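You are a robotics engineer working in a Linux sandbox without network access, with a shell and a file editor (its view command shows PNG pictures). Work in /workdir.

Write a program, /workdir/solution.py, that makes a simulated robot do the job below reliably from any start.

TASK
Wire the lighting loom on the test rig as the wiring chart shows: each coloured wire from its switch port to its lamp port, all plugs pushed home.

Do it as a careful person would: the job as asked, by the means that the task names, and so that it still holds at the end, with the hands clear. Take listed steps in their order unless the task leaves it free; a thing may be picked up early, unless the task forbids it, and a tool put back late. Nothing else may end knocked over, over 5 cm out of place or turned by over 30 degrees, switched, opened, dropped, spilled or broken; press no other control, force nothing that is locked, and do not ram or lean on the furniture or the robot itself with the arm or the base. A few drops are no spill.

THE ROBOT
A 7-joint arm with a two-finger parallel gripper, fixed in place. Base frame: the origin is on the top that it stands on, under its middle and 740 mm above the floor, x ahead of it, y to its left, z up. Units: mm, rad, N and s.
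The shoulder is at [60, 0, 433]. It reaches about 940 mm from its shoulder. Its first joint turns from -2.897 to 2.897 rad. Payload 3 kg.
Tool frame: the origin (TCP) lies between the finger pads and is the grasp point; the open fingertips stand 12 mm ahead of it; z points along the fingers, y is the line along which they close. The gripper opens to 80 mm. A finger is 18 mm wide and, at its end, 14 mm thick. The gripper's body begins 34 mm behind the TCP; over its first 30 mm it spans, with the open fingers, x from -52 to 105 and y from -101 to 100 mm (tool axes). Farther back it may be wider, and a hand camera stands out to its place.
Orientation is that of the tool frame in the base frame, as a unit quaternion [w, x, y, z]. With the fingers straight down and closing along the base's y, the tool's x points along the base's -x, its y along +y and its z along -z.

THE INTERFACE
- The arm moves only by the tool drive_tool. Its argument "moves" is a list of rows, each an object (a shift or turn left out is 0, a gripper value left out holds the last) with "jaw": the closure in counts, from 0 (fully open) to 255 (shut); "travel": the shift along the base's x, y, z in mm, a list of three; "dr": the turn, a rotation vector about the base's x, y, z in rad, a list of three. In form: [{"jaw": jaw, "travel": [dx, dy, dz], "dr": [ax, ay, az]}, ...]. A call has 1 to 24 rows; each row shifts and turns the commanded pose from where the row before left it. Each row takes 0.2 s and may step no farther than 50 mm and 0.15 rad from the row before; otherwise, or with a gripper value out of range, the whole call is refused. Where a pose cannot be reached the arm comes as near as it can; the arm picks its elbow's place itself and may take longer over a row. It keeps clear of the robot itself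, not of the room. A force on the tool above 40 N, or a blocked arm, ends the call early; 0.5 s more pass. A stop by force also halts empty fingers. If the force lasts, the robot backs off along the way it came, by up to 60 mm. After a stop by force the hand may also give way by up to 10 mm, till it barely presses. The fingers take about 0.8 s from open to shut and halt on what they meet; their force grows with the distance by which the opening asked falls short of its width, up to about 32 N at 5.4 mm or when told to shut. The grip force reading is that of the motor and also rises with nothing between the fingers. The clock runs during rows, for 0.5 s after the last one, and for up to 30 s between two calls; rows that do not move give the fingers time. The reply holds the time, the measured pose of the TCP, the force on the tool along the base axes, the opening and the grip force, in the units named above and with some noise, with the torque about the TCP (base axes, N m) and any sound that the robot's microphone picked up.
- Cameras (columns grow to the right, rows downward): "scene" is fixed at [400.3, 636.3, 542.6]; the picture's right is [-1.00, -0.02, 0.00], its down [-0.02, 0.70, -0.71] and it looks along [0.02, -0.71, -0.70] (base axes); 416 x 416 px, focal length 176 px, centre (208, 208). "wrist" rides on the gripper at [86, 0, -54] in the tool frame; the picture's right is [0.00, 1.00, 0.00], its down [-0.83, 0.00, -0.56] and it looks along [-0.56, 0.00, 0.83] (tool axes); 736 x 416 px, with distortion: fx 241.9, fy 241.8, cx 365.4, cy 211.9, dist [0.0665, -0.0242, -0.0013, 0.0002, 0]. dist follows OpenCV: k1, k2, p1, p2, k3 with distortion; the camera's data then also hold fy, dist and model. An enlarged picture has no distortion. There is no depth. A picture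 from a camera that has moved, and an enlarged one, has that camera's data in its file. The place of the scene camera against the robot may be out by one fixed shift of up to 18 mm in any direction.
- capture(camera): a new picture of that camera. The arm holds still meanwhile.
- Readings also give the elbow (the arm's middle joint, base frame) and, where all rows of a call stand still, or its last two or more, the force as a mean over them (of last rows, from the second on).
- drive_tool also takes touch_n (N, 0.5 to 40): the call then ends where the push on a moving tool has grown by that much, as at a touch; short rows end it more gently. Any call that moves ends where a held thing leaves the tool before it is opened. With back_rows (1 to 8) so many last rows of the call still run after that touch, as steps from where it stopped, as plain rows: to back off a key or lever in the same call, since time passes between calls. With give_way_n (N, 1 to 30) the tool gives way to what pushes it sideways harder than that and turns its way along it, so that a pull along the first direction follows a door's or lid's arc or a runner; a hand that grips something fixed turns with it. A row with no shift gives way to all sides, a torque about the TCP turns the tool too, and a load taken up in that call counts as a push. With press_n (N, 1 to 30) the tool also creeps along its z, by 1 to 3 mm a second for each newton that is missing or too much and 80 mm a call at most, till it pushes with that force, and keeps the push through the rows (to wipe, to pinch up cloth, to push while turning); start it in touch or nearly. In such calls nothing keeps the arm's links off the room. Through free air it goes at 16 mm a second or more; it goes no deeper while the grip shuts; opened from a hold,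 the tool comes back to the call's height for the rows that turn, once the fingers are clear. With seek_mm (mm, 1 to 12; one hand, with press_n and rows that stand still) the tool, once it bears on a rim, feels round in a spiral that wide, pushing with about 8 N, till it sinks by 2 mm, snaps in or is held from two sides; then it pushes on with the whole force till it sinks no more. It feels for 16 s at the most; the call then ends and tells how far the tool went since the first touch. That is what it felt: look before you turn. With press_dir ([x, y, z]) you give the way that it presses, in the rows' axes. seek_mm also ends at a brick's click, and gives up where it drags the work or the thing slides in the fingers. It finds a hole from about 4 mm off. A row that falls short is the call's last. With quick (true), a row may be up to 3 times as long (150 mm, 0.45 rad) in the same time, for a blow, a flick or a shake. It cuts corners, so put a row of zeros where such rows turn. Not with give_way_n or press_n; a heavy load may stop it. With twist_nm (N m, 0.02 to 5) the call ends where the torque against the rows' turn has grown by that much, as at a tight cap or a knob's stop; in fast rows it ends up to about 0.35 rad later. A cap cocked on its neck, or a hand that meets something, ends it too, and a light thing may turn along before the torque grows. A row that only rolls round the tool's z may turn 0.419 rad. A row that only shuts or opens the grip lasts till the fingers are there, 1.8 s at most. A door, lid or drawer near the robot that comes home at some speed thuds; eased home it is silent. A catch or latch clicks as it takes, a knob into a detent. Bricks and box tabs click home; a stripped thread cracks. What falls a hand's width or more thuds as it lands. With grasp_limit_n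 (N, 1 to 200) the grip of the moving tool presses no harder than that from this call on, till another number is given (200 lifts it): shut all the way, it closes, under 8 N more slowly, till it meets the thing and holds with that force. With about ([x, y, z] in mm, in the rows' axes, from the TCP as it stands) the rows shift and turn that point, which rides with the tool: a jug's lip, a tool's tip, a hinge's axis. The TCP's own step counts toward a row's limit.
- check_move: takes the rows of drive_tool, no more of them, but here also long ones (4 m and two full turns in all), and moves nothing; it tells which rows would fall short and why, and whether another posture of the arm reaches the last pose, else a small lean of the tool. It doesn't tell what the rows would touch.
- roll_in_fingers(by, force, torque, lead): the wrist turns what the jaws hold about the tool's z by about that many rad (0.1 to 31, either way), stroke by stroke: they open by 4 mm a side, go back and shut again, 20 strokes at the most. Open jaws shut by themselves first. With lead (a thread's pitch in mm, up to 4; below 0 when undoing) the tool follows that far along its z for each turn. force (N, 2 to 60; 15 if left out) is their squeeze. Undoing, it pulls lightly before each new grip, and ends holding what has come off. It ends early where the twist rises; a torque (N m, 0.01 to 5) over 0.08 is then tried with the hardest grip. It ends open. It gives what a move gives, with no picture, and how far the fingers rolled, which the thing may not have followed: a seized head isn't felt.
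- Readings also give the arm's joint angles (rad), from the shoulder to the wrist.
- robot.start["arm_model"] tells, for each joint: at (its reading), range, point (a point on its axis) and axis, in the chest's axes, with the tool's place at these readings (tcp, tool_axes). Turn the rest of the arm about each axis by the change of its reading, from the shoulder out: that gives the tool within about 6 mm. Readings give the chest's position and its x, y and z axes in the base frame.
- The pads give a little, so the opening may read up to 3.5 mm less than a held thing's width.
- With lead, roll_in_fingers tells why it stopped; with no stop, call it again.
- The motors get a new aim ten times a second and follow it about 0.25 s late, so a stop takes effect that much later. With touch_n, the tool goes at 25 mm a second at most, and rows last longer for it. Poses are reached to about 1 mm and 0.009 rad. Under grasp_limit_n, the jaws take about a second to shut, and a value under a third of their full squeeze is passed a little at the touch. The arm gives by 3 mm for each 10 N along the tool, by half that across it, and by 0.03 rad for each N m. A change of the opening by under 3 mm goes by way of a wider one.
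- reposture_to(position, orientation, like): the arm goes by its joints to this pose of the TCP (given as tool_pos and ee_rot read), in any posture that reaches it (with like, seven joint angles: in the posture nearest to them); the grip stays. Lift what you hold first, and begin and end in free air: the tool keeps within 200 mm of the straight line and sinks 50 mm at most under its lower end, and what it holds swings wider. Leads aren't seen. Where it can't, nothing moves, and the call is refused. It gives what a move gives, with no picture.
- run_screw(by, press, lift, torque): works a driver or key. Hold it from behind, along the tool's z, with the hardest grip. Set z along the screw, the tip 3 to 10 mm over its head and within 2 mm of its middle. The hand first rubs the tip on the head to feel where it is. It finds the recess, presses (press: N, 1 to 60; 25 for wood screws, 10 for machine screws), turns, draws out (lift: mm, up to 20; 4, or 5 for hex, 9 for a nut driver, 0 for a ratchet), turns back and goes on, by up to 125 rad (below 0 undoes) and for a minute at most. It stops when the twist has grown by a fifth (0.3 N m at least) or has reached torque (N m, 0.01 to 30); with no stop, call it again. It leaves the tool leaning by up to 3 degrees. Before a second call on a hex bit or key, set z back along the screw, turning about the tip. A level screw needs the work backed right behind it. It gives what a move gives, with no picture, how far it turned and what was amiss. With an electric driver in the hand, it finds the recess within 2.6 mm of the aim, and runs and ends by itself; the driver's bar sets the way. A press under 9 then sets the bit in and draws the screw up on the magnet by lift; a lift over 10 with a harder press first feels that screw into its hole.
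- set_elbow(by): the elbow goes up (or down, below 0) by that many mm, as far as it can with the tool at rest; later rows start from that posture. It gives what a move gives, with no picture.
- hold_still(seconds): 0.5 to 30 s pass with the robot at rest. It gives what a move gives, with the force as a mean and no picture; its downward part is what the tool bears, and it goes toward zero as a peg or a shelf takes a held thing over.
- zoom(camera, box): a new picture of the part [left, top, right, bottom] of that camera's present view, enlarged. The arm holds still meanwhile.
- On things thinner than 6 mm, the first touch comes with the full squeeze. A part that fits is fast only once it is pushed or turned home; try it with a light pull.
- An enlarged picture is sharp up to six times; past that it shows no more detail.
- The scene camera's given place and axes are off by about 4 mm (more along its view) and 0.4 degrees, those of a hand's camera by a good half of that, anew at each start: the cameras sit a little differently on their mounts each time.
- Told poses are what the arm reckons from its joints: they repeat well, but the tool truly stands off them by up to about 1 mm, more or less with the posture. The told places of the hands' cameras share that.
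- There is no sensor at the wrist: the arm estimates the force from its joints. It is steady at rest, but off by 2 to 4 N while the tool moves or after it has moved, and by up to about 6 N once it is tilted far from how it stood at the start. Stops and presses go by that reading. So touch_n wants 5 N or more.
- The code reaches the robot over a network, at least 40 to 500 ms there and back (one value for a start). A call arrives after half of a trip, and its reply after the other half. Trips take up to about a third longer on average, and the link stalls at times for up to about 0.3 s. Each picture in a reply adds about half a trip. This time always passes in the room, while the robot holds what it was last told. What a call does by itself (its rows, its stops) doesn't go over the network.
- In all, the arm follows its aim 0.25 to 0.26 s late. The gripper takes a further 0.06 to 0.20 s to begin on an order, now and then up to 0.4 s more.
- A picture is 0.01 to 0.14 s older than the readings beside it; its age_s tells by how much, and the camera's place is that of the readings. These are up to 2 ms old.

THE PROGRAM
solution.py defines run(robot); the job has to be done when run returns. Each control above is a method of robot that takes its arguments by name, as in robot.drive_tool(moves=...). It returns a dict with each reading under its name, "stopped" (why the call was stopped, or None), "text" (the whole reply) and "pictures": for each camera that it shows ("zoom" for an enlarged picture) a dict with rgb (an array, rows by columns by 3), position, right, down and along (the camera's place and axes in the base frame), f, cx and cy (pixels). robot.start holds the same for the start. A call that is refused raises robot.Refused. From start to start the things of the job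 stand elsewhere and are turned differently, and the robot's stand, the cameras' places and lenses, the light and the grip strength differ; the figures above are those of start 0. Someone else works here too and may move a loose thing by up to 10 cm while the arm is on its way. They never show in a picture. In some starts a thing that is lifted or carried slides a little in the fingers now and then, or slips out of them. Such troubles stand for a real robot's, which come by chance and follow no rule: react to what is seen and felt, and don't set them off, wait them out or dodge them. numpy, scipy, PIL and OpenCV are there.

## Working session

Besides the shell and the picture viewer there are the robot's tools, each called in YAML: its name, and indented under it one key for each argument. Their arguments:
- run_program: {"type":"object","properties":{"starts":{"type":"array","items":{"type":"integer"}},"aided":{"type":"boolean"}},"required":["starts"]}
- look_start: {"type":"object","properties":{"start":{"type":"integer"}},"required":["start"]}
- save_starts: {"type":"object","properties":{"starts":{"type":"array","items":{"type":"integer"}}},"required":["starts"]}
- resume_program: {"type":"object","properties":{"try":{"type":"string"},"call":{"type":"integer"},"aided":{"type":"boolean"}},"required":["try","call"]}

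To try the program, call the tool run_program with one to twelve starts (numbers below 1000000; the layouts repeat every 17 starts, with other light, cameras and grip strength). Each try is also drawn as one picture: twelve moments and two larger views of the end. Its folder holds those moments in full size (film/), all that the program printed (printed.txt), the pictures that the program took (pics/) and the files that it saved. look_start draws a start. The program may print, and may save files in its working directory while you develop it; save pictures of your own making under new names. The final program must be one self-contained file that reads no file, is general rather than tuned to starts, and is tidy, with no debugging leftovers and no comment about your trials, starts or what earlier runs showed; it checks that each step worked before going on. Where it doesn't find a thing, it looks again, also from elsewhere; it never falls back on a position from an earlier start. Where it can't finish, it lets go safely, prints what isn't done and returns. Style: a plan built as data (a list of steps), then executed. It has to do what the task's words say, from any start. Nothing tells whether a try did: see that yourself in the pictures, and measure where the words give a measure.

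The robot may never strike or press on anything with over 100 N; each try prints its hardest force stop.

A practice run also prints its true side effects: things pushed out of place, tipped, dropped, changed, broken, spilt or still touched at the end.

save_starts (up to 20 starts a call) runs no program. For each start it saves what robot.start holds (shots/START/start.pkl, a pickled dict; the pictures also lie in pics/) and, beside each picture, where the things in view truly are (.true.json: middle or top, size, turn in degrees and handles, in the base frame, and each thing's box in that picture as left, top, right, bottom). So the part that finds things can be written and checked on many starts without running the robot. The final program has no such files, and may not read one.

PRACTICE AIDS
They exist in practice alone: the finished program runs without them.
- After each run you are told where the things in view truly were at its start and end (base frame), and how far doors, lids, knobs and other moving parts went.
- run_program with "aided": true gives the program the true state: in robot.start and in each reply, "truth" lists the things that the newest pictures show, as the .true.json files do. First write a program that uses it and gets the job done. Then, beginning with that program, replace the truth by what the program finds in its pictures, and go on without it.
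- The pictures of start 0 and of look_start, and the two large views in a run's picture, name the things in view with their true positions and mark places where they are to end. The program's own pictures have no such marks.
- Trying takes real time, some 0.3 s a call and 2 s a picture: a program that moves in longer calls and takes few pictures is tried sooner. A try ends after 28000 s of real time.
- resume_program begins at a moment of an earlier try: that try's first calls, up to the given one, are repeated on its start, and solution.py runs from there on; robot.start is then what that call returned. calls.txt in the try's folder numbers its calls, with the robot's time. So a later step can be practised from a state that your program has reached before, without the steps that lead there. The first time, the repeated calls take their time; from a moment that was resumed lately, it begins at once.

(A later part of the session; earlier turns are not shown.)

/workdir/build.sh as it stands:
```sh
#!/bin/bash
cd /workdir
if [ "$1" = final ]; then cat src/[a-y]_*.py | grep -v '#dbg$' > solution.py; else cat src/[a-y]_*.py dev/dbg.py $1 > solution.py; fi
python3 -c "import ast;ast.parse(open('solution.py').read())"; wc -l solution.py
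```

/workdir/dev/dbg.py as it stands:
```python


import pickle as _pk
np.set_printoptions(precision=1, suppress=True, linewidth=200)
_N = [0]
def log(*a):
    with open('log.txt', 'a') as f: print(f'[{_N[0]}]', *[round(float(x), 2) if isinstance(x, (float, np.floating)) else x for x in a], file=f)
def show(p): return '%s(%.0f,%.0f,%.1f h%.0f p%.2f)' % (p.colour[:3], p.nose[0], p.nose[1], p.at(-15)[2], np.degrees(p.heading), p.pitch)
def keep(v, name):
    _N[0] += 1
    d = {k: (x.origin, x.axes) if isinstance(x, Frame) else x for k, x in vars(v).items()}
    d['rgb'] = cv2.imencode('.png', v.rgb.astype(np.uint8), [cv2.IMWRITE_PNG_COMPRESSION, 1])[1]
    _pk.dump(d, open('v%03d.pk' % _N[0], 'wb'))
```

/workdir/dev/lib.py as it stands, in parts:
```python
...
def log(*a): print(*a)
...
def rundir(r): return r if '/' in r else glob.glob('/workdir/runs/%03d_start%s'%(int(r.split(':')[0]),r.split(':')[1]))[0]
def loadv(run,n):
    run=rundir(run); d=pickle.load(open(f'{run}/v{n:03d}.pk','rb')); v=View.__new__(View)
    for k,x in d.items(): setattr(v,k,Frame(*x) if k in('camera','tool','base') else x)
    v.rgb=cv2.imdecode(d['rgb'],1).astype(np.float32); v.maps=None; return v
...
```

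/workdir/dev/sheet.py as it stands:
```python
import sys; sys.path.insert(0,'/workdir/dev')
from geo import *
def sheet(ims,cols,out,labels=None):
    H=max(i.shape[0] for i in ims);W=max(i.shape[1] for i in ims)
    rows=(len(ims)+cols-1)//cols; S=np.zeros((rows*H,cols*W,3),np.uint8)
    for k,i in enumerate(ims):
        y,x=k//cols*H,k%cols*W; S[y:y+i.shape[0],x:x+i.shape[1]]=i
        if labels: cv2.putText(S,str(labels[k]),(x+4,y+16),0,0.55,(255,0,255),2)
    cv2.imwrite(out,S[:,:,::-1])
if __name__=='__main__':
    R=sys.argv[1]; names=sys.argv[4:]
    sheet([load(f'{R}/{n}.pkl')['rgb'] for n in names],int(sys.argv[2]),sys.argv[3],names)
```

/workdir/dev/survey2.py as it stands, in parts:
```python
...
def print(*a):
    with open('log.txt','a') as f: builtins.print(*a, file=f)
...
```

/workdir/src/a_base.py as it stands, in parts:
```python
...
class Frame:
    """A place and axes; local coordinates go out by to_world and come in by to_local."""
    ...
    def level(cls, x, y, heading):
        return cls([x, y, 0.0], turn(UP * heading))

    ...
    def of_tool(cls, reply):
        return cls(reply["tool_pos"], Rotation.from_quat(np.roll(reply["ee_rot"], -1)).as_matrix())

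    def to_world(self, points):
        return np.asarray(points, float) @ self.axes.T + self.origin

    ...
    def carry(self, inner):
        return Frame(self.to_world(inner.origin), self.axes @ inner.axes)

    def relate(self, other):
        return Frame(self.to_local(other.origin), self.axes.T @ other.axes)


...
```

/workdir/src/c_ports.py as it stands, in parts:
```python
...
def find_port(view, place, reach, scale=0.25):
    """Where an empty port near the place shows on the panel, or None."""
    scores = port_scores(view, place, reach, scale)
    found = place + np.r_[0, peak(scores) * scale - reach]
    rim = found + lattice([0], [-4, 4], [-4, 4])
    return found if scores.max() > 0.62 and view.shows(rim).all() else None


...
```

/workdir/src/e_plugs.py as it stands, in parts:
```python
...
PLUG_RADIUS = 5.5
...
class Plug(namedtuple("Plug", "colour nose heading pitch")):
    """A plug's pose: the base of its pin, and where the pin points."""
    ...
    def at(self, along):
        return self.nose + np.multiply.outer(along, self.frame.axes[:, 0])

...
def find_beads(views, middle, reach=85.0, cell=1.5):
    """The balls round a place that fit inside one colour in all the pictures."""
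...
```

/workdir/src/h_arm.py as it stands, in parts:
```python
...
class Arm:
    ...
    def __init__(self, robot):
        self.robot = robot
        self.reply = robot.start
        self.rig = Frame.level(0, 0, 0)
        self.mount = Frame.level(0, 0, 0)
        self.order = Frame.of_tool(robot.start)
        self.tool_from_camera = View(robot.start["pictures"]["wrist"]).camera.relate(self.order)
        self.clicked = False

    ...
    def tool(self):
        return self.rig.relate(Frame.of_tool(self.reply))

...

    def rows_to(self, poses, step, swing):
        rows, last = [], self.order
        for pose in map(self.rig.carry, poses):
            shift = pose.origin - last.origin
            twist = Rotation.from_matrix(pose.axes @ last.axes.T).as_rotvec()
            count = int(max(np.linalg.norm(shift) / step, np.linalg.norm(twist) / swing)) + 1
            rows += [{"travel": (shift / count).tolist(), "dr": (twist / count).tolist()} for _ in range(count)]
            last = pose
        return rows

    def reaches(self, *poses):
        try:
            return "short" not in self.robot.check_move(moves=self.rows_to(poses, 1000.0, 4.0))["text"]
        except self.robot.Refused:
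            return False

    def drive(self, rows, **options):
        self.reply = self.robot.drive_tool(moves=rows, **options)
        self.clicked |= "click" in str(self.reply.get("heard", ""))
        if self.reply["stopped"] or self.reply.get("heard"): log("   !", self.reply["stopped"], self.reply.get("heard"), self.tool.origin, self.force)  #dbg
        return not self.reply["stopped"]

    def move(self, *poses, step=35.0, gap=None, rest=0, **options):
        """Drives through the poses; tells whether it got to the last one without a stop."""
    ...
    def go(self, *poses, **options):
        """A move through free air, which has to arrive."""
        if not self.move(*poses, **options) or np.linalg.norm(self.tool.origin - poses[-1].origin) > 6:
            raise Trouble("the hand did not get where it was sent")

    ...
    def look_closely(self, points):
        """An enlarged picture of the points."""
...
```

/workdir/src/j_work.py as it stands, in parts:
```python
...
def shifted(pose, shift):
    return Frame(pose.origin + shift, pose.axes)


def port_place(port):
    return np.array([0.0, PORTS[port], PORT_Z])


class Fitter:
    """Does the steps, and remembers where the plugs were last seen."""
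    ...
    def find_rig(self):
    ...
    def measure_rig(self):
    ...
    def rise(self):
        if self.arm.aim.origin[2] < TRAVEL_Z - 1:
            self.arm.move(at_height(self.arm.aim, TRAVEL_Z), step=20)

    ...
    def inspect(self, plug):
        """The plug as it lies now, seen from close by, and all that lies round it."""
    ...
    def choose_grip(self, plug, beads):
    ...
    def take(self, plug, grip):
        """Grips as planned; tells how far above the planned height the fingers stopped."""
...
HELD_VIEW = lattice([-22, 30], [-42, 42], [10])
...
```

View /workdir/pics/s.png

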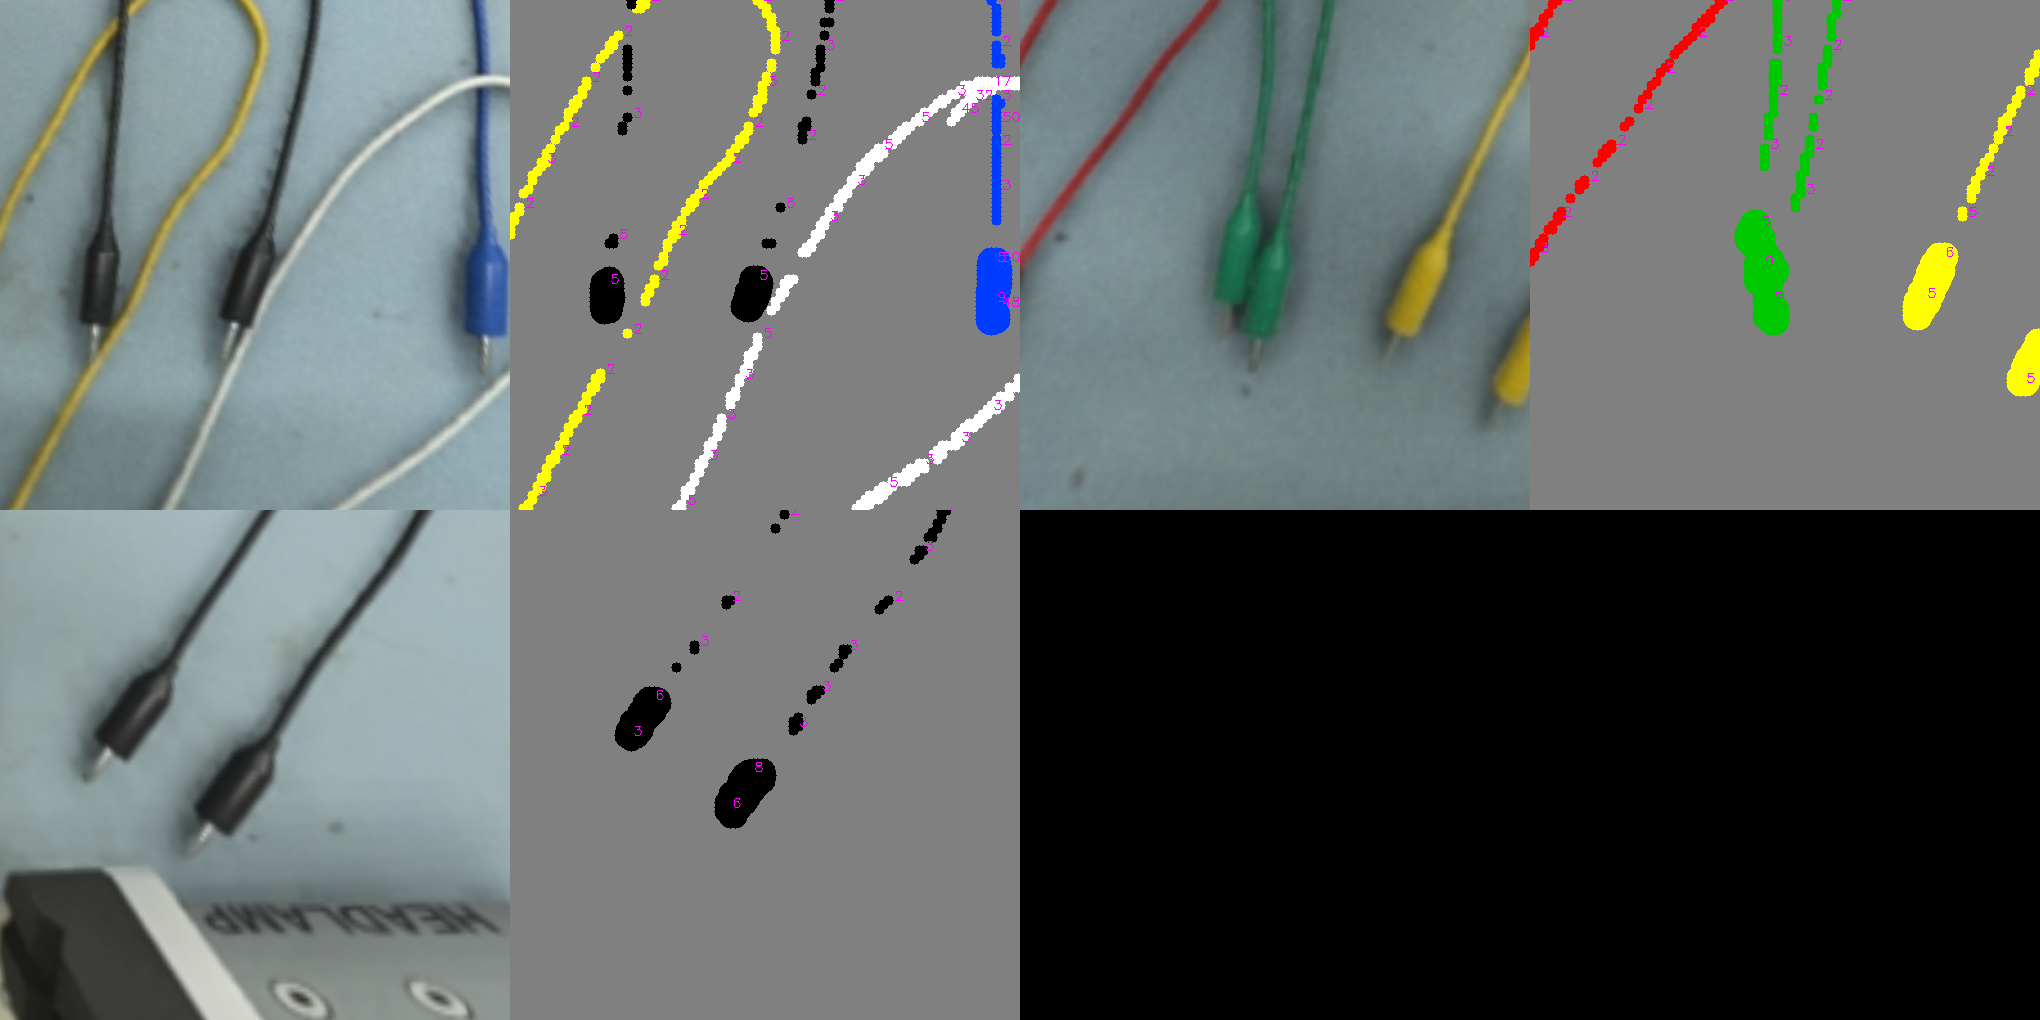

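run_program:
  starts: [0,7,5]
  aided: true

```text
start 0: the program ran to its end; ended at 1945 s after 1471 calls; force stops 3, the hardest at 40 N; side effects: none; picture: runs/010_start0/film.png
truly, at the start (base frame, mm): blue wire middle [653.0, 375.0, 2.0]; blue bullet plug middle [781.0, 334.0, 6.0], turned -117.0 degrees; blue bullet plug middle [762.0, 296.0, 6.0], turned -117.0 degrees; black wire middle [591.0, 307.0, 2.0]; black bullet plug middle [701.0, 230.0, 6.0], turned -134.0 degrees; black bullet plug middle [672.0, 200.0, 6.0], turned -134.0 degrees; white wire middle [517.0, 280.0, 2.0]; white bullet plug middle [599.0, 173.0, 6.0], turned -152.0 degrees; white bullet plug middle [562.0, 153.0, 6.0], turned -152.0 degrees; yellow wire middle [445.0, 197.0, 2.0]; yellow bullet plug middle [551.0, 114.0, 6.0], turned -137.0 degrees; yellow bullet plug middle [520.0, 86.0, 6.0], turned -137.0 degrees; green wire middle [344.0, 152.0, 2.0]; green bullet plug middle [465.0, 91.0, 6.0], turned -125.0 degrees; green bullet plug middle [440.0, 57.0, 6.0], turned -125.0 degrees; red wire middle [319.0, 69.0, 3.0]
truly, at the end (base frame, mm): blue wire middle [654.0, 377.0, 2.0]; blue bullet plug middle [781.0, 334.0, 6.0], turned -117.0 degrees; blue bullet plug middle [762.0, 296.0, 6.0], turned -117.0 degrees; black wire middle [623.0, 332.0, 3.0]; black bullet plug middle [710.0, 228.0, 6.0], turned -143.0 degrees; black bullet plug middle [662.0, 204.0, 6.0], turned -149.0 degrees; white wire middle [540.0, 284.0, 2.0]; white bullet plug middle [624.0, 177.0, 6.0], turned -147.0 degrees; white bullet plug middle [579.0, 157.0, 6.0], turned -164.0 degrees; yellow wire middle [448.0, 173.0, 4.0]; yellow bullet plug middle [543.0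, 73.0, 6.0], turned 45.0 degrees; green wire middle [411.0, 105.0, 3.0]; green bullet plug middle [472.0, -13.0, 6.0], turned -147.0 degrees; green bullet plug middle [507.0, 20.0, 6.0], turned -123.0 degrees; red wire middle [307.0, 58.0, 3.0]; red bullet plug middle [427.0, -16.0, 6.0], turned -127.0 degrees

start 7: the program ran to its end; ended at 1495 s after 1262 calls; force stops 3, the hardest at 64 N; side effects: none; picture: runs/010_start7/film.png
truly, at the start (base frame, mm): blue wire middle [546.0, 438.0, 2.0]; blue bullet plug middle [653.0, 356.0, 6.0], turned -136.0 degrees; blue bullet plug middle [623.0, 327.0, 6.0], turned -136.0 degrees; black wire middle [468.0, 362.0, 2.0]; black bullet plug middle [564.0, 273.0, 6.0], turned -153.0 degrees; black bullet plug middle [530.0, 239.0, 6.0], turned -141.0 degrees; white wire middle [605.0, 304.0, 3.0]; white bullet plug middle [645.0, 179.0, 6.0], turned -168.0 degrees; white bullet plug middle [603.0, 171.0, 6.0], turned -168.0 degrees; yellow wire middle [512.0, 252.0, 2.0]; yellow bullet plug middle [572.0, 130.0, 6.0], turned -163.0 degrees; yellow bullet plug middle [531.0, 121.0, 6.0], turned -160.0 degrees; green wire middle [411.0, 193.0, 3.0]; green bullet plug middle [497.0, 86.0, 6.0], turned -147.0 degrees; green bullet plug middle [482.0, 87.0, 6.0], turned -145.0 degrees; red wire middle [391.0, 135.0, 3.0]
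truly, at the end (base frame, mm): blue wire middle [545.0, 437.0, 2.0]; blue bullet plug middle [653.0, 356.0, 6.0], turned -136.0 degrees; blue bullet plug middle [618.0, 322.0, 6.0], turned -139.0 degrees; black wire middle [309.0, 239.0, -1.0]; black bullet plug middle [436.0, 142.0, 7.0], turned 48.0 degrees; white wire middle [595.0, 293.0, 3.0]; yellow wire middle [418.0, 139.0, 3.0]; yellow bullet plug middle [556.0, 107.0, 6.0], turned -107.0 degrees; yellow bullet plug middle [527.0, 78.0, 6.0], turned -110.0 degrees; green wire middle [382.0, 87.0, 3.0]; green bullet plug middle [524.0, 101.0, 6.0], turned -95.0 degrees; green bullet plug middle [499.0, 21.0, 6.0], turned -101.0 degrees; red wire middle [346.0, 56.0, 3.0]; red bullet plug middle [449.0, -26.0, 6.0], turned -147.0 degrees; red bullet plug middle [421.0, -56.0, 6.0], turned -135.0 degrees; orange wire middle [183.0, 33.0, 3.0]
truly, parts that move: brown mailer right inner wall turns from 90 (shut) to 0 (open) degrees: 0 at the start, 0 to 0 on the way, 0 at the end; brown mailer right wall top turns from 90 (shut) to 0 (open) degrees: 0 at the start, 0 to 0 on the way, 0 at the end

start 5: the program ran to its end; ended at 1673 s after 1342 calls; force stops 2, the hardest at 40 N; side effects: none; picture: runs/010_start5/film.png
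truly, at the start (base frame, mm): blue wire middle [814.0, 27.0, 2.0]; black wire middle [749.0, 86.0, 3.0]; black bullet plug middle [746.0, -55.0, 6.0], turned 173.0 degrees; black bullet plug middle [720.0, -36.0, 6.0], turned 180.0 degrees; white wire middle [682.0, 8.0, 2.0]; white bullet plug middle [674.0, -123.0, 6.0], turned 173.0 degrees; white bullet plug middle [631.0, -119.0, 6.0], turned 166.0 degrees; yellow wire middle [547.0, 66.0, 2.0]; yellow bullet plug middle [580.0, -67.0, 6.0], turned -167.0 degrees; yellow bullet plug middle [538.0, -65.0, 6.0], turned -177.0 degrees; green wire middle [454.0, 0.0, 3.0]; green bullet plug middle [481.0, -129.0, 6.0], turned -170.0 degrees; green bullet plug middle [439.0, -136.0, 6.0], turned -170.0 degrees; red wire middle [476.0, 112.0, 2.0]; red bullet plug middle [490.0, -13.0, 6.0], turned 177.0 degrees; red bullet plug middle [461.0, -27.0, 6.0], turned -179.0 degrees
truly, at the end (base frame, mm): blue wire middle [814.0, 27.0, 2.0]; blue bullet plug middle [858.0, -101.0, 6.0], turned -170.0 degrees; blue bullet plug middle [816.0, -108.0, 6.0], turned -170.0 degrees; black wire middle [749.0, 85.0, 2.0]; black bullet plug middle [746.0, -55.0, 6.0], turned 173.0 degrees; black bullet plug middle [720.0, -37.0, 6.0], turned -179.0 degrees; white wire middle [708.0, 4.0, 4.0]; white bullet plug middle [678.0, -126.0, 6.0], turned 170.0 degrees; white bullet plug middle [634.0, -108.0, 6.0], turned 147.0 degrees; yellow wire middle [485.0, 52.0, 4.0]; yellow bullet plug middle [567.0, -56.0, 6.0], turned -152.0 degrees; yellow bullet plug middle [528.0, -73.0, 6.0], turned -148.0 degrees; green wire middle [425.0, -5.0, 2.0]; green bullet plug middle [433.0, -137.0, 6.0], turned -165.0 degrees; red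 wire middle [471.0, 109.0, 2.0]; red bullet plug middle [473.0, -21.0, 6.0], turned 176.0 degrees
```

```bash
cd /workdir; head -60 runs/010_start0/log.txt | cut -c1-260; grep -h "!" runs/010_start*/log.txt | sed 's/^[^!]*! //; s/\[.*//; s/[0-9.]\+/N/g' | sort | uniq -c
```

```text
[9] calib [-0.5 -0.1  0. ] [ 1.   0.6 -0.9] 0.12
[14] red red(-56,-213,5.2 h1 p0.03) red(-57,-169,5.3 h5 p0.03)
[14] orange ora(-77,-344,5.3 h-31 p-0.00) ora(-60,-305,5.2 h-22 p0.01)
[14] yellow yel(-59,-47,5.5 h-2 p0.03) yel(-58,-5,5.5 h-2 p0.03)
[14] green gre(-95,-122,5.2 h10 p0.03) gre(-103,-80,5.4 h10 p0.03)
[14] blue blu(-51,316,5.0 h19 p0.01) blu(-38,276,5.1 h19 p0.01)
[14] black bla(-32,184,4.2 h2 p0.01) bla(-32,142,4.0 h2 p0.03)
[14] white whi(-78,28,6.8 h-16 p0.03) whi(-66,68,7.1 h-16 p0.05)
[14] ===== yellow SWITCH 3 36.1
[17] inspect yel(-59,-47,5.7 h-2 p0.01) yel(-58,-5,5.8 h-2 p0.02)
[17] grip cost 0.0 [-21.    0.    9.2] skew 0.00 lean 0.30 20 None 11.0
[18]   recheck 0.93 [ 0.7  0.  -1.4]
[18]   down [ 1.1 -0.1  0.9] [ 0.  -0.6 -0.4]
[20]   shut 10.3 [ 1.1 -0.1  0.9] [ 0.  -0.4 -0.2]
[20]   roll 0 10.3
[22]   front 10.3 [ 0.7 -0.2  0.7] [-0.1 -1.1  0.1] []
[22]    ! None snap [-19.3  39.3  50. ] [-14.   -2.3   0.5]
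[22]   pushed False [ 0.6 -0.6 -0.1] [-14.   -2.3   0.5] 10.3
[23]    ! None pop [-42.6  39.8  50.8] [-1.1 -1.8  1.5]
[26] inspect yel(-55,-11,6.0 h-9 p0.01) yel(-60,-51,6.0 h-18 p0.01)
[26] grip cost 0.0 [-21.   -0.    9.2] skew -0.00 lean 0.30 20 None 11.0
[27]   recheck 0.93 [ 1.4  0.4 -1.3]
[27]   down [ 1.9 -0.4  0.8] [ 1.2 -0.4  0.5]
[29]   shut 10.3 [ 2.  -0.3  0.9] [ 1.3 -0.6  0.3]
[29]   roll 0 10.3
[31]   front 10.3 [ 1.9 -0.4  0.7] [-2.5 -0.6 -0.6] []
[31]    ! None snap [-18.8  39.3  50.2] [-16.8  -4.5   2.5]
[31]   pushed False [ 0.1 -0.6  0.1] [-16.8  -4.5   2.5] 10.3
[32]    ! None pop [-41.5  39.7  51.2] [-1.6  0.8 -0.5]
[35] inspect yel(-42,-9,5.9 h-6 p0.01) yel(-59,-52,6.0 h-21 p0.01)
[35] grip cost 0.0 [-21.   -0.    9.2] skew 0.00 lean 0.30 20 None 11.0
[36]   recheck 0.93 [ 1.   0.  -1.3]
[36]   down [ 3.  -0.8  0.3] [-0.8  1.7  0. ]
[38]   shut 10.3 [ 2.9 -0.7  0.5] [-1.   1.7  0.5]
[38]   roll 0 10.3
[40]   front 10.3 [ 2.9 -0.6  0.3] [-0.6 -1.5  2.5] []
[40]    ! None snap [-17.5  39.3  50. ] [-18.9  -6.2   4.7]
[40]   pushed False [ 0.5 -0.6  0.3] [-18.9  -6.2   4.7] 10.3
[41]    ! None pop [-38.8  39.7  49.8] [-1.5 -1.2  1.1]
[44] inspect yel(-38,-8,6.4 h-9 p0.01) yel(-57,-53,6.5 h-19 p0.00)
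[44] grip cost 0.0 [-21.    0.    9.2] skew 0.00 lean 0.30 20 None 11.0
[45]   recheck 0.93 [ 1.2 -0.1 -1.3]
[45]   down [ 3.5 -0.7  0.2] [-0.4  0.1  0.7]
[47]   shut 10.3 [ 3.6 -0.6  0.3] [-0.4  0.1  0.9]
[47]   roll 0 10.3
[49]   front 10.3 [ 4.7 -0.4  0.5] [-2.  -1.5  0.8] []
[49]    ! stopped in row 15: the force on the tool changed by as much as was asked; the commanded pose now lies on the row's line, as far along as the tool got snap [-16.8  39.3  49.6] [-3.  -0.8  0.9]
[49]   pushed False [ 0.5 -0.7  0.1] [-3.  -0.8  0.9] 10.3
[50]    ! None pop [-42.   39.9  50.1] [-2.3  0.3  0.4]
[50] ===== yellow TAIL LAMP: TAIL 192.1
[53] inspect yel(-37,-6,5.6 h-5 p0.01) yel(-55,-54,6.1 h-19 p0.01)
[53] grip cost 0.0 [-21.   -0.    9.2] skew -0.00 lean 0.30 20 None 11.0
[54]   recheck 0.94 [ 1.3  0.1 -1.3]
[54]   down [0.3 0.1 0.6] [0.2 0.1 1.2]
[56]   shut 10.3 [0.2 0.  0.5] [0.1 0.1 0.9]
[56]   roll 0 10.3
[58]   front 10.3 [ 0.2 -1.   0. ] [-2.6 -0.1  0.6] []
[58]    ! None snap [ -20.3 -195.8   49.7] [-16.6  -2.6   1.3]
[58]   pushed False [ 0.5 -0.9  0. ] [-16.6  -2.6   1.3] 10.3
[59]    ! None pop [ -44.4 -195.3   50. ] [-2.1 -1.1  1.1]
     70 None pop 
     60 None snap 
     25 stopped in row N: the force on the tool changed by as much as was asked; the commanded pose now lies on the row's line, as far along as the tool got None 
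     10 stopped in row N: the force on the tool changed by as much as was asked; the commanded pose now lies on the row's line, as far along as the tool got snap 
      8 stopped in row N: the force on the tool passed its limit at N N (the readings are from after the stop); the commanded pose is now the measured one None 
```

```bash
cd /workdir && for s in 0 5 7; do echo "--- $s"; sed 's/stopped in row \([0-9]*\): the force on the tool changed.*tool got/TOUCH\1/; s/stopped in row \([0-9]*\): the force on the tool passed its limit at/FORCE\1/; s/(the readings.*measured one//' runs/010_start$s/log.txt > runs/010_start$s/l.txt; grep -B3 -A1 FORCE runs/010_start$s/l.txt | cut -c1-150; done; cat runs/010_start*/l.txt | grep TROUBLE | sed 's/^[^ ]* //' | sort | uniq -c
```

```text
--- 0
[189]   recheck 0.93 [ 1.6 -0.1 -0.9]
[189]   down [-0.2  0.1 -0.3] [-0.1 -0.4  1.5]
[191]   shut 1.7 [-0.4  0.1 -0.4] [-1.8 -0.4  2.9]
[191]    ! FORCE4 40 N  None [-174.7 -139.3   12.4] [-1.6 -0.6 -0.3]
[194] inspect gre(-58,-118,5.8 h-7 p0.01) gre(-98,-139,6.2 h5 p0.03)
--
[209] grip cost 8.9 [-108.1    0.8    7.1] skew -0.00 lean 0.00 12 None 3.6
[210]   recheck 0.94 [ 1.  -0.1 -1. ]
[210]   down [ 0.5 -0.7 -0. ] [0.8 0.1 1.3]
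[211]    ! FORCE1 40 N  None [-178.4 -133.6   12.7] [-0.1  0.9  0.6]
[212]   shut 2.5 [ 0.  -0.6  0.1] [ 1.5  0.4 -0.9]
--
[310]    ! None snap [-17.9 -80.6  48.8] [-19.4  -5.7   4.7]
[310]   pushed False [ 1.  -0.6 -0.2] [-19.4  -5.7   4.7] 10.3
[311]    ! None pop [-40.5 -79.9  48.7] [-1.4 -1.3  0. ]
[311]    ! FORCE10 40 N  None [ -45.  -181.5   14.8] [-1.  -0.7  0.2]
[314] inspect red(-31,-184,5.6 h-16 p0.01) red(-71,-222,6.1 h-20 p-0.00)
--- 5
[121]    ! None snap [-21.6  -0.3  48.4] [-7.6  2.6  0.2]
[121]   pushed False [-0.3 -0.2 -0.3] [-7.6  2.6  0.2] 10.4
[122]    ! None pop [-46.7  -1.5  47.8] [ 0.5  3.5 -0.3]
[122]    ! FORCE4 40 N  None [-67.7  46.2  14.2] [ 0.1  2.6 -0.8]
[122] ===== white HEADLAMP: LOW 427.0
--
[146]   roll 0 10.4
[148]   front 10.4 [-2.   0.  -1.2] [2.3 4.4 0.2] []
[148]   pushed False [-3.9  0.5 -0.2] [-7.6  0.8  2.4] 10.4
[149]    ! FORCE11 40 N  None [-70.9 102.8  14. ] [2.3 2.9 0.4]
[152] inspect whi(-59,54,6.8 h-32 p0.00) whi(-42,105,7.0 h-10 p0.01)
--- 7
[216]   recheck 0.78 [ 1.2  0.3 -1.1]
[216]   down [-2.2 -0.4 -0. ] [1.1 0.1 2.4]
[218]   shut 11.5 [-2.4 -0.2  0.1] [4.  0.1 1.4]
[218]    ! FORCE5 64 N  None [-181.6  -17.6   15. ] [-0.5 -1.5  1. ]
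[221] inspect bla(-155,-17,2.5 h-2 p-0.03) bla(-216,73,2.6 h62 p-0.02)
--
[226] white whi(-29,104,9.9 h-22 p0.09) whi(-52,63,8.7 h-23 p0.05)
[229] inspect bla(-199,-40,4.4 h-184 p-0.02) bla(-253,-133,19.5 h156 p-0.01)
[229] grip cost 3.8 [-21.1  -0.    7.5] skew 0.15 lean 0.00 23.6 None 11.0
[229]    ! FORCE16 44 N  None [-263.4 -146.9   16.6] [-0.3 -3.  -2.3]
[229] TROUBLE the hand did not get where it was sent
--
[267] black bla(-257,15,4.6 h16 p-0.03) bla(-191,-76,6.5 h-158 p-0.01)
[267] white whi(-328,176,40.3 h-117 p-0.01)
[267] ===== red SWITCH 6 960.1
[267]    ! FORCE4 40 N  None [-320.4 -125.9   15. ] [-1.  -3.5  1.1]
[270] inspect red(-37,-218,5.8 h-4 p-0.03)
      1 TROUBLE the black plug is not where it was
     47 TROUBLE the hand did not get where it was sent
      8 TROUBLE the orange plug is out of reach
      4 TROUBLE the red plug is out of reach
```

View /workdir/runs/010_start7/film.png

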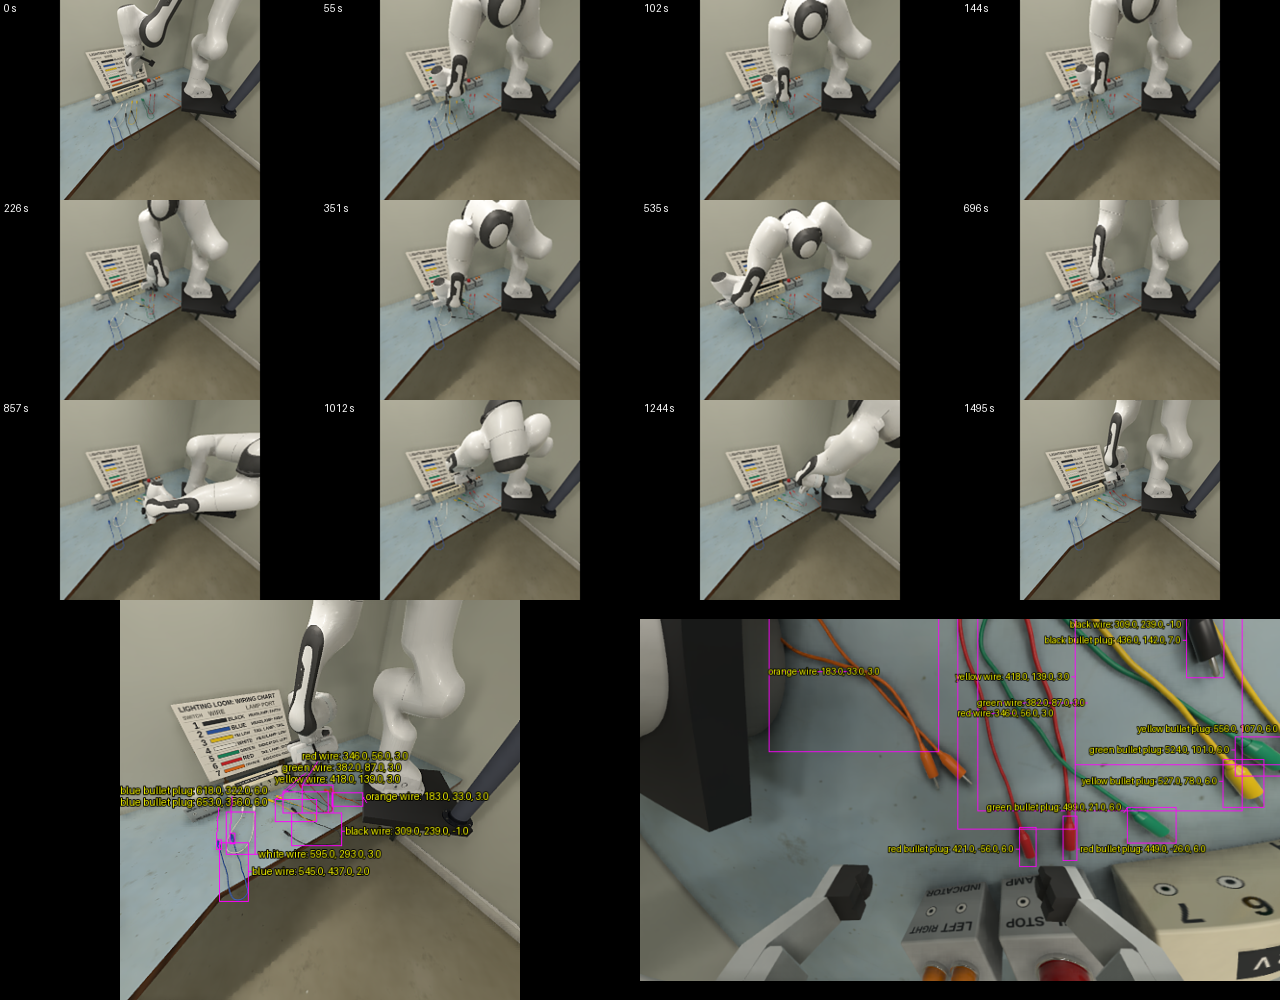

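```bash
cd /workdir && sed -n '/===== black SWITCH/,/^\[229\]/p' runs/010_start7/l.txt | grep -v -E '^\[[0-9]+\] (red|orange|yellow|green|blue|white) ' | cut -c1-140 | head -60; echo; for s in 0 5 7; do grep -E "front|pushed|snap|=====" runs/010_start$s/l.txt | awk '/=====/{h=$3" "$4" "$5} /front/{f=$0;sn=0} /snap/{sn=1} /pushed/{if(!sn) print h, f, $0}' | cut -c1-230; done
```

```text
[206] ===== black SWITCH 1 729.4
[209] inspect bla(-165,-62,1.6 h-124 p-0.25) bla(-221,80,4.7 h50 p0.05)
[209] grip cost 27.7 [-23.5   0.    9.6] skew 0.30 lean 0.05 27.2 [ 8. -8.  0.] 11.0
[210]   recheck 0.65 [-5.8 -5.7 14.8]
[210]    ! TOUCH2 None [-153.9  -46.2   23.8] [-1.3 -1.1  2.5]
[210]   down [ 0.2 -1.  10.8] [0.2 0.8 2.1]
[212]   shut 0.0 [-0.5 -1.7 11.1] [ 0.5 -1.5  1.7]
[215] inspect bla(-144,-36,5.4 h39 p-0.00) bla(-223,80,3.9 h51 p0.00)
[215] grip cost 26.0 [-21.    0.    9.2] skew 0.00 lean 0.30 20 [-8. -4.  0.] 11.0
[216]   recheck 0.78 [ 1.2  0.3 -1.1]
[216]   down [-2.2 -0.4 -0. ] [1.1 0.1 2.4]
[218]   shut 11.5 [-2.4 -0.2  0.1] [4.  0.1 1.4]
[218]    ! FORCE5 64 N  None [-181.6  -17.6   15. ] [-0.5 -1.5  1. ]
[221] inspect bla(-155,-17,2.5 h-2 p-0.03) bla(-216,73,2.6 h62 p-0.02)
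[221] grip cost 3.2 [-21.    0.    9.2] skew 0.00 lean 0.30 16 None 11.0
[221] TROUBLE the hand did not get where it was sent
[226] black bla(-157,-17,4.1 h-3 p0.02) bla(-216,70,6.1 h58 p-0.09)
[229] inspect bla(-199,-40,4.4 h-184 p-0.02) bla(-253,-133,19.5 h156 p-0.01)

white HEADLAMP: LOW [157]   front 10.3 [ 1.2  0.8 -1.4] [-3.  -3.   0.2] [] [157]   pushed False [-12.4   1.   -1. ] [-3.9 -5.2  1.7] 10.3
yellow SWITCH 3 [40]   front 10.4 [-1.4 -0.7 -0.5] [ 0.5  3.7 -1.6] [(40, array([-0.2,  0.2]))] [40]   pushed False [-1.7  0.2  0.1] [-7.9  4.9 -1.5] 10.4
yellow SWITCH 3 [49]   front 10.4 [-2.  -0.4 -0.2] [ 0.9  3.8 -0.1] [(40, array([-0.3,  0.2]))] [49]   pushed False [-2.   0.  -0.1] [-7.3  5.  -1. ] 10.4
yellow TAIL LAMP: [76]   front 10.4 [-3.8 -0.2 -0.7] [1.1 2.8 0.9] [(-195, array([-0.1,  0.5]))] [76]   pushed False [-2.5  0.1 -0.5] [-6.4  3.6 -0.2] 10.4
yellow TAIL LAMP: [85]   front 10.4 [-3.2 -0.1 -0.4] [0.8 3.  1.7] [] [85]   pushed False [-2.1 -0.  -0.5] [-7.7  3.8  0.7] 10.4
white SWITCH 4 [94]   front 10.4 [-3.3 -0.7 -0.6] [1.2 3.5 0.8] [(0, array([-0.4,  0.1]))] [94]   pushed False [-4.2 -0.3 -0. ] [-9.4  3.5 -2.4] 10.4
white SWITCH 4 [103]   front 10.4 [-3.3 -1.4 -0.5] [-0.6  4.5 -0.8] [] [103]   pushed False [-4.1 -0.2 -0.3] [-7.6  3.9 -1.1] 10.4
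white HEADLAMP: LOW [130]   front 10.4 [-0.5  0.5 -0.3] [-0.5  4.7 -1.3] [] [130]   pushed False [-2.2  0.3 -0.3] [-6.4  2.   1. ] 10.4
white HEADLAMP: LOW [139]   front 10.4 [-1.4  0.8 -1.1] [-1.5  3.7  0.3] [] [139]   pushed False [-3.   0.5 -0.1] [-8.1 -0.6 -0.8] 10.4
white HEADLAMP: LOW [148]   front 10.4 [-2.   0.  -1.2] [2.3 4.4 0.2] [] [148]   pushed False [-3.9  0.5 -0.2] [-7.6  0.8  2.4] 10.4
white HEADLAMP: LOW [157]   front 10.4 [-0.3  0.4 -0.3] [-1.1  4.9  0.3] [] [157]   pushed False [-1.2  0.7  0. ] [-6.3  0.9  1.4] 10.4
green SWITCH 5 [193]   front 10.4 [-1.1  0.2 -0.6] [ 2.2  3.8 -0.1] [] [193]   pushed False [-1.2  0.3 -0.3] [-9.4  0.9  0.4] 10.4
white HEADLAMP: LOW [145]   front 10.3 [ 4.1 -2.   1. ] [ 0.  -2.3 -0.7] [] [145]   pushed False [-1.8 -0.6 -0.6] [-0.4  0.6 -1.8] 10.3
```

```bash
cd /workdir/dev && cat > held.py <<'EOF'
from lib import *
import re
def held_cases(run):
    out=[]
    for l in open(rundir(run)+'/log.txt'):
        m=re.match(r'\[(\d+)\]\s+(\S+)\s+(.*)',l)
        if not m: continue
        n=int(m[1])
        if m[2]=='=====': c=m[3].split()[0]
        if m[2]=='front': out.append((run,c,n))
    return out
if __name__=='__main__':
    C=sum([held_cases(r) for r in ['10:0','10:5','10:7']],[]); seen=set(); ims=[]; L=[]
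    for r,c,n in C[::-1]:
        if (c,r if c in('white','black') else 0) in seen: continue
        seen.add((c,r if c in('white','black') else 0))
        for k in (-3,-2,-1,0,1): ims.append(loadv(r,n+k).rgb[:,268:468].astype(np.uint8)); L.append(f'{r} {n+k}')
    print(len(C),seen); sheet(ims[:40],10,'/workdir/pics/s.png',L)
EOF
python3 held.py
```

```text
83 {('red', 0), ('white', '10:5'), ('white', '10:0'), ('yellow', 0), ('green', 0), ('white', '10:7'), ('black', '10:0'), ('orange', 0), ('black', '10:7')}
```

View /workdir/pics/s.png

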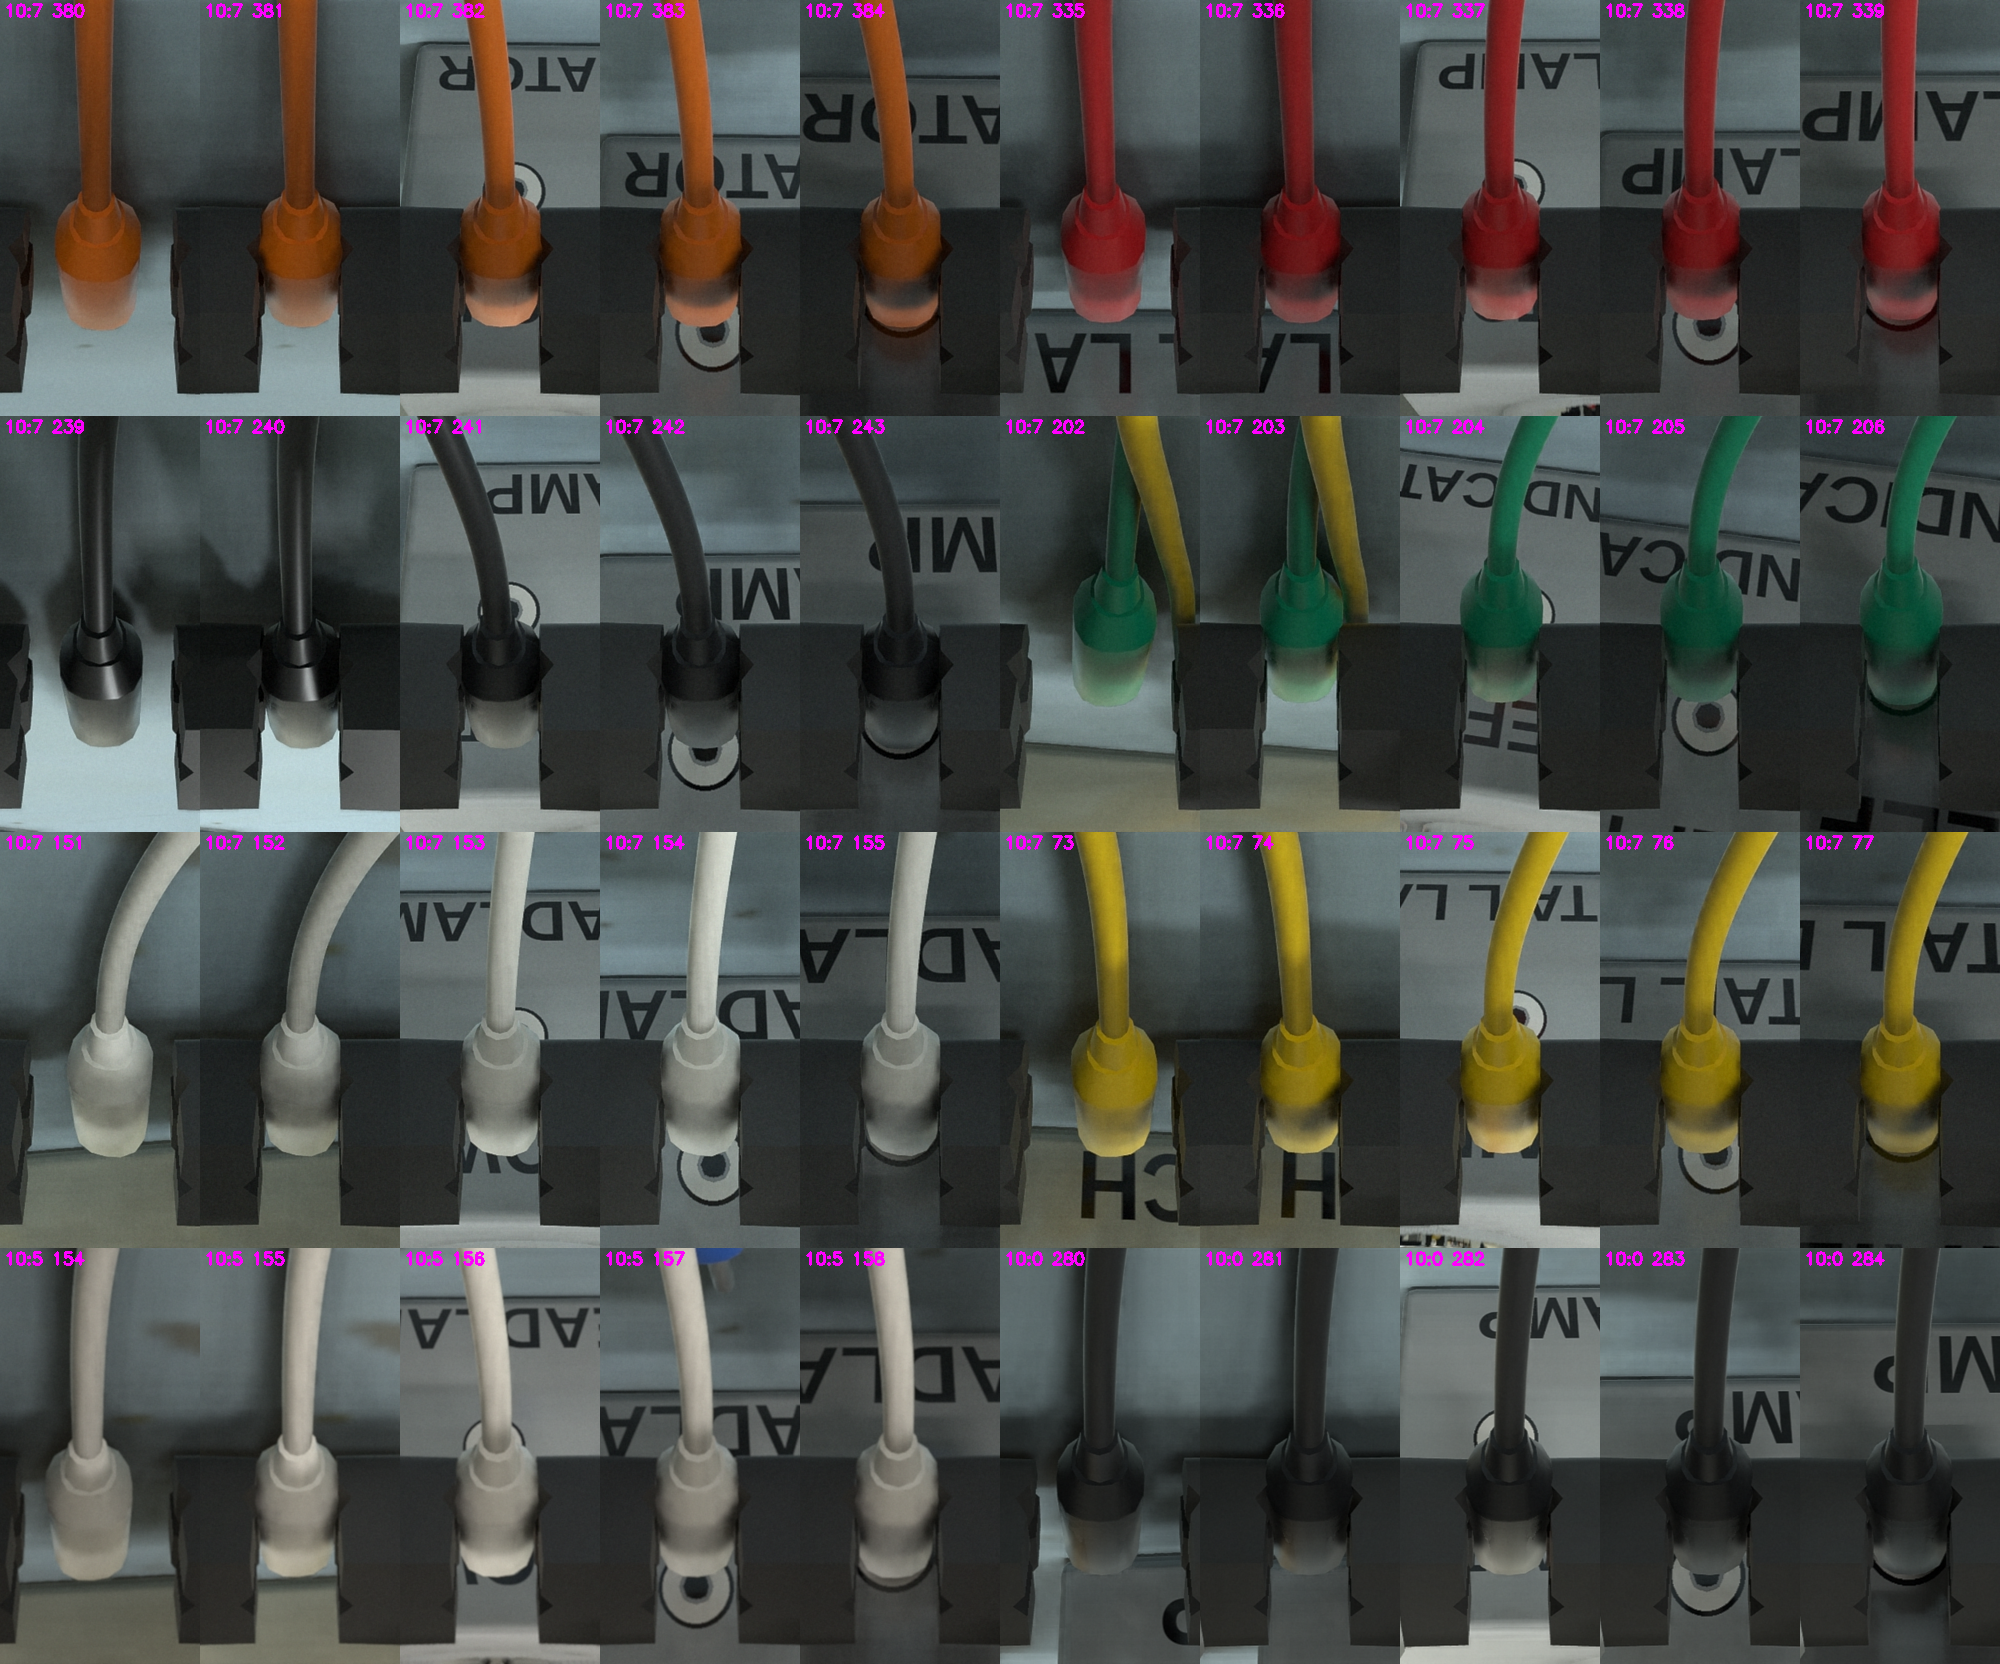

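```bash
cd /workdir && python3 - <<'EOF'
p='/workdir/src/h_arm.py'; s=open(p).read()
old=s[s.index("    def rows_to"):s.index("    def reaches")]
new='''    def rows_to(self, poses, step, swing):
        """Rows through the poses, rounded so that the rounding does not add up."""
        rows, last = [], self.order
        for pose in map(self.rig.carry, poses):
            shift = pose.origin - last.origin
            twist = Rotation.from_matrix(pose.axes @ last.axes.T).as_rotvec()
            shares = np.linspace(0, 1, int(max(np.linalg.norm(shift) / step, np.linalg.norm(twist) / swing)) + 2)
            shifts, twists = (np.diff(np.outer(shares, whole).round(digits), axis=0).round(digits).tolist()
                              for whole, digits in ((shift, 1), (twist, 3)))
            rows += [{"travel": travel, "dr": dr} for travel, dr in zip(shifts, twists)]
            last = pose
        return rows

'''
s=s.replace(old,new).replace('self.clicked |= "click" in str(self.reply.get("heard", ""))','self.heard += str(self.reply.get("heard") or "")').replace("self.clicked = False",'self.heard = ""')
s=s.replace('log("   !", self.reply["stopped"],','log("   !", brief(self.reply["stopped"]),')
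open(p,'w').write(s)
EOF
cat >> dev/dbg.py <<'EOF'
def brief(s):
    import re
    s = re.sub(r'stopped in row (\d+): the force on the tool changed.*', r'TOUCH\1', str(s))
    return re.sub(r'stopped in row (\d+): the force on the tool passed its limit at (\d+).*', r'FORCE\1 \2N', s)
EOF
cat > dev/x1.py <<'EOF'
def run(robot):
    F = Fitter(robot); arm = F.arm
    F.find_rig(); F.measure_rig()
    F.loose['yellow'] = [0, 0]
    views, found = F.inspect(Plug('yellow', np.array([-58., -5, 5.5]), 0, 0))
    plug = max(found, key=lambda p: p.nose[1]); grip = F.choose_grip(plug, find_beads(views, plug.at(-25)))
    grip = grip._replace(pose=shifted(grip.pose, [0, 0, 0.6]))
    plug = plug._replace(nose=np.r_[plug.nose[:2], PLUG_RADIUS], pitch=0.0)
    held = F.take(plug, grip); F.rise()
    home = Frame(port_place('SWITCH 3'), np.eye(3)).carry(held.relate(Frame.level(0, 0, 0)))
    arm.go(shifted(home, [-42, 0, 20]), step=20)
    arm.go(shifted(home, [-42, 0, -2]), step=10, rest=2); v = arm.look_closely(arm.tool.to_world(HELD_VIEW)); log(find_port(v, port_place('SWITCH 3'), 4))
    for k, (dy, dz) in enumerate([(0, 0), (0, 1.5), (0, -1.5), (1.5, 0), (-1.5, 0), (0, 2.5), (0, -2.5), (2.5, 0), (0, 3.5), (0, -3.5), (0, 0)]):
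        front = shifted(home, [-17, dy, dz]); arm.move(front, step=6, rest=1); arm.heard = ''; f0 = arm.force
        log('offset', dy, dz, arm.tool.origin - home.origin)
        arm.move(shifted(home, [4.5, dy, dz]), step=2, touch_n=22)
        log('   ->', arm.heard, arm.tool.origin - home.origin, arm.force - f0, arm.opening)
        arm.look_closely(arm.tool.to_world(HELD_VIEW))
        if 'snap' not in arm.heard:
            arm.move(shifted(arm.tool, [-2, 0, 0]), step=3)
            t = arm.reply['t']
            arm.drive([{'travel': [0, 0, 0]}] * 3, press_n=18, seek_mm=5, press_dir=arm.rig.axes[:, 0].tolist()); arm.order = Frame.of_tool(arm.reply)
            log('   seek', arm.reply['t'] - t, arm.heard, arm.tool.origin - home.origin, arm.force - f0, arm.reply['text'][:300].replace('\n', ' ') if k < 7 else '')
            arm.look_closely(arm.tool.to_world(HELD_VIEW))
        if k == 0:
            for x in np.arange(1, -8, -1.0):
                arm.move(shifted(home, [x, 0, 0]), step=3); log('      pull', x, (arm.tool.origin - home.origin)[0], (arm.force - f0)[0], arm.heard)
EOF
./build.sh dev/x1.py
```

```text
993 solution.py
```

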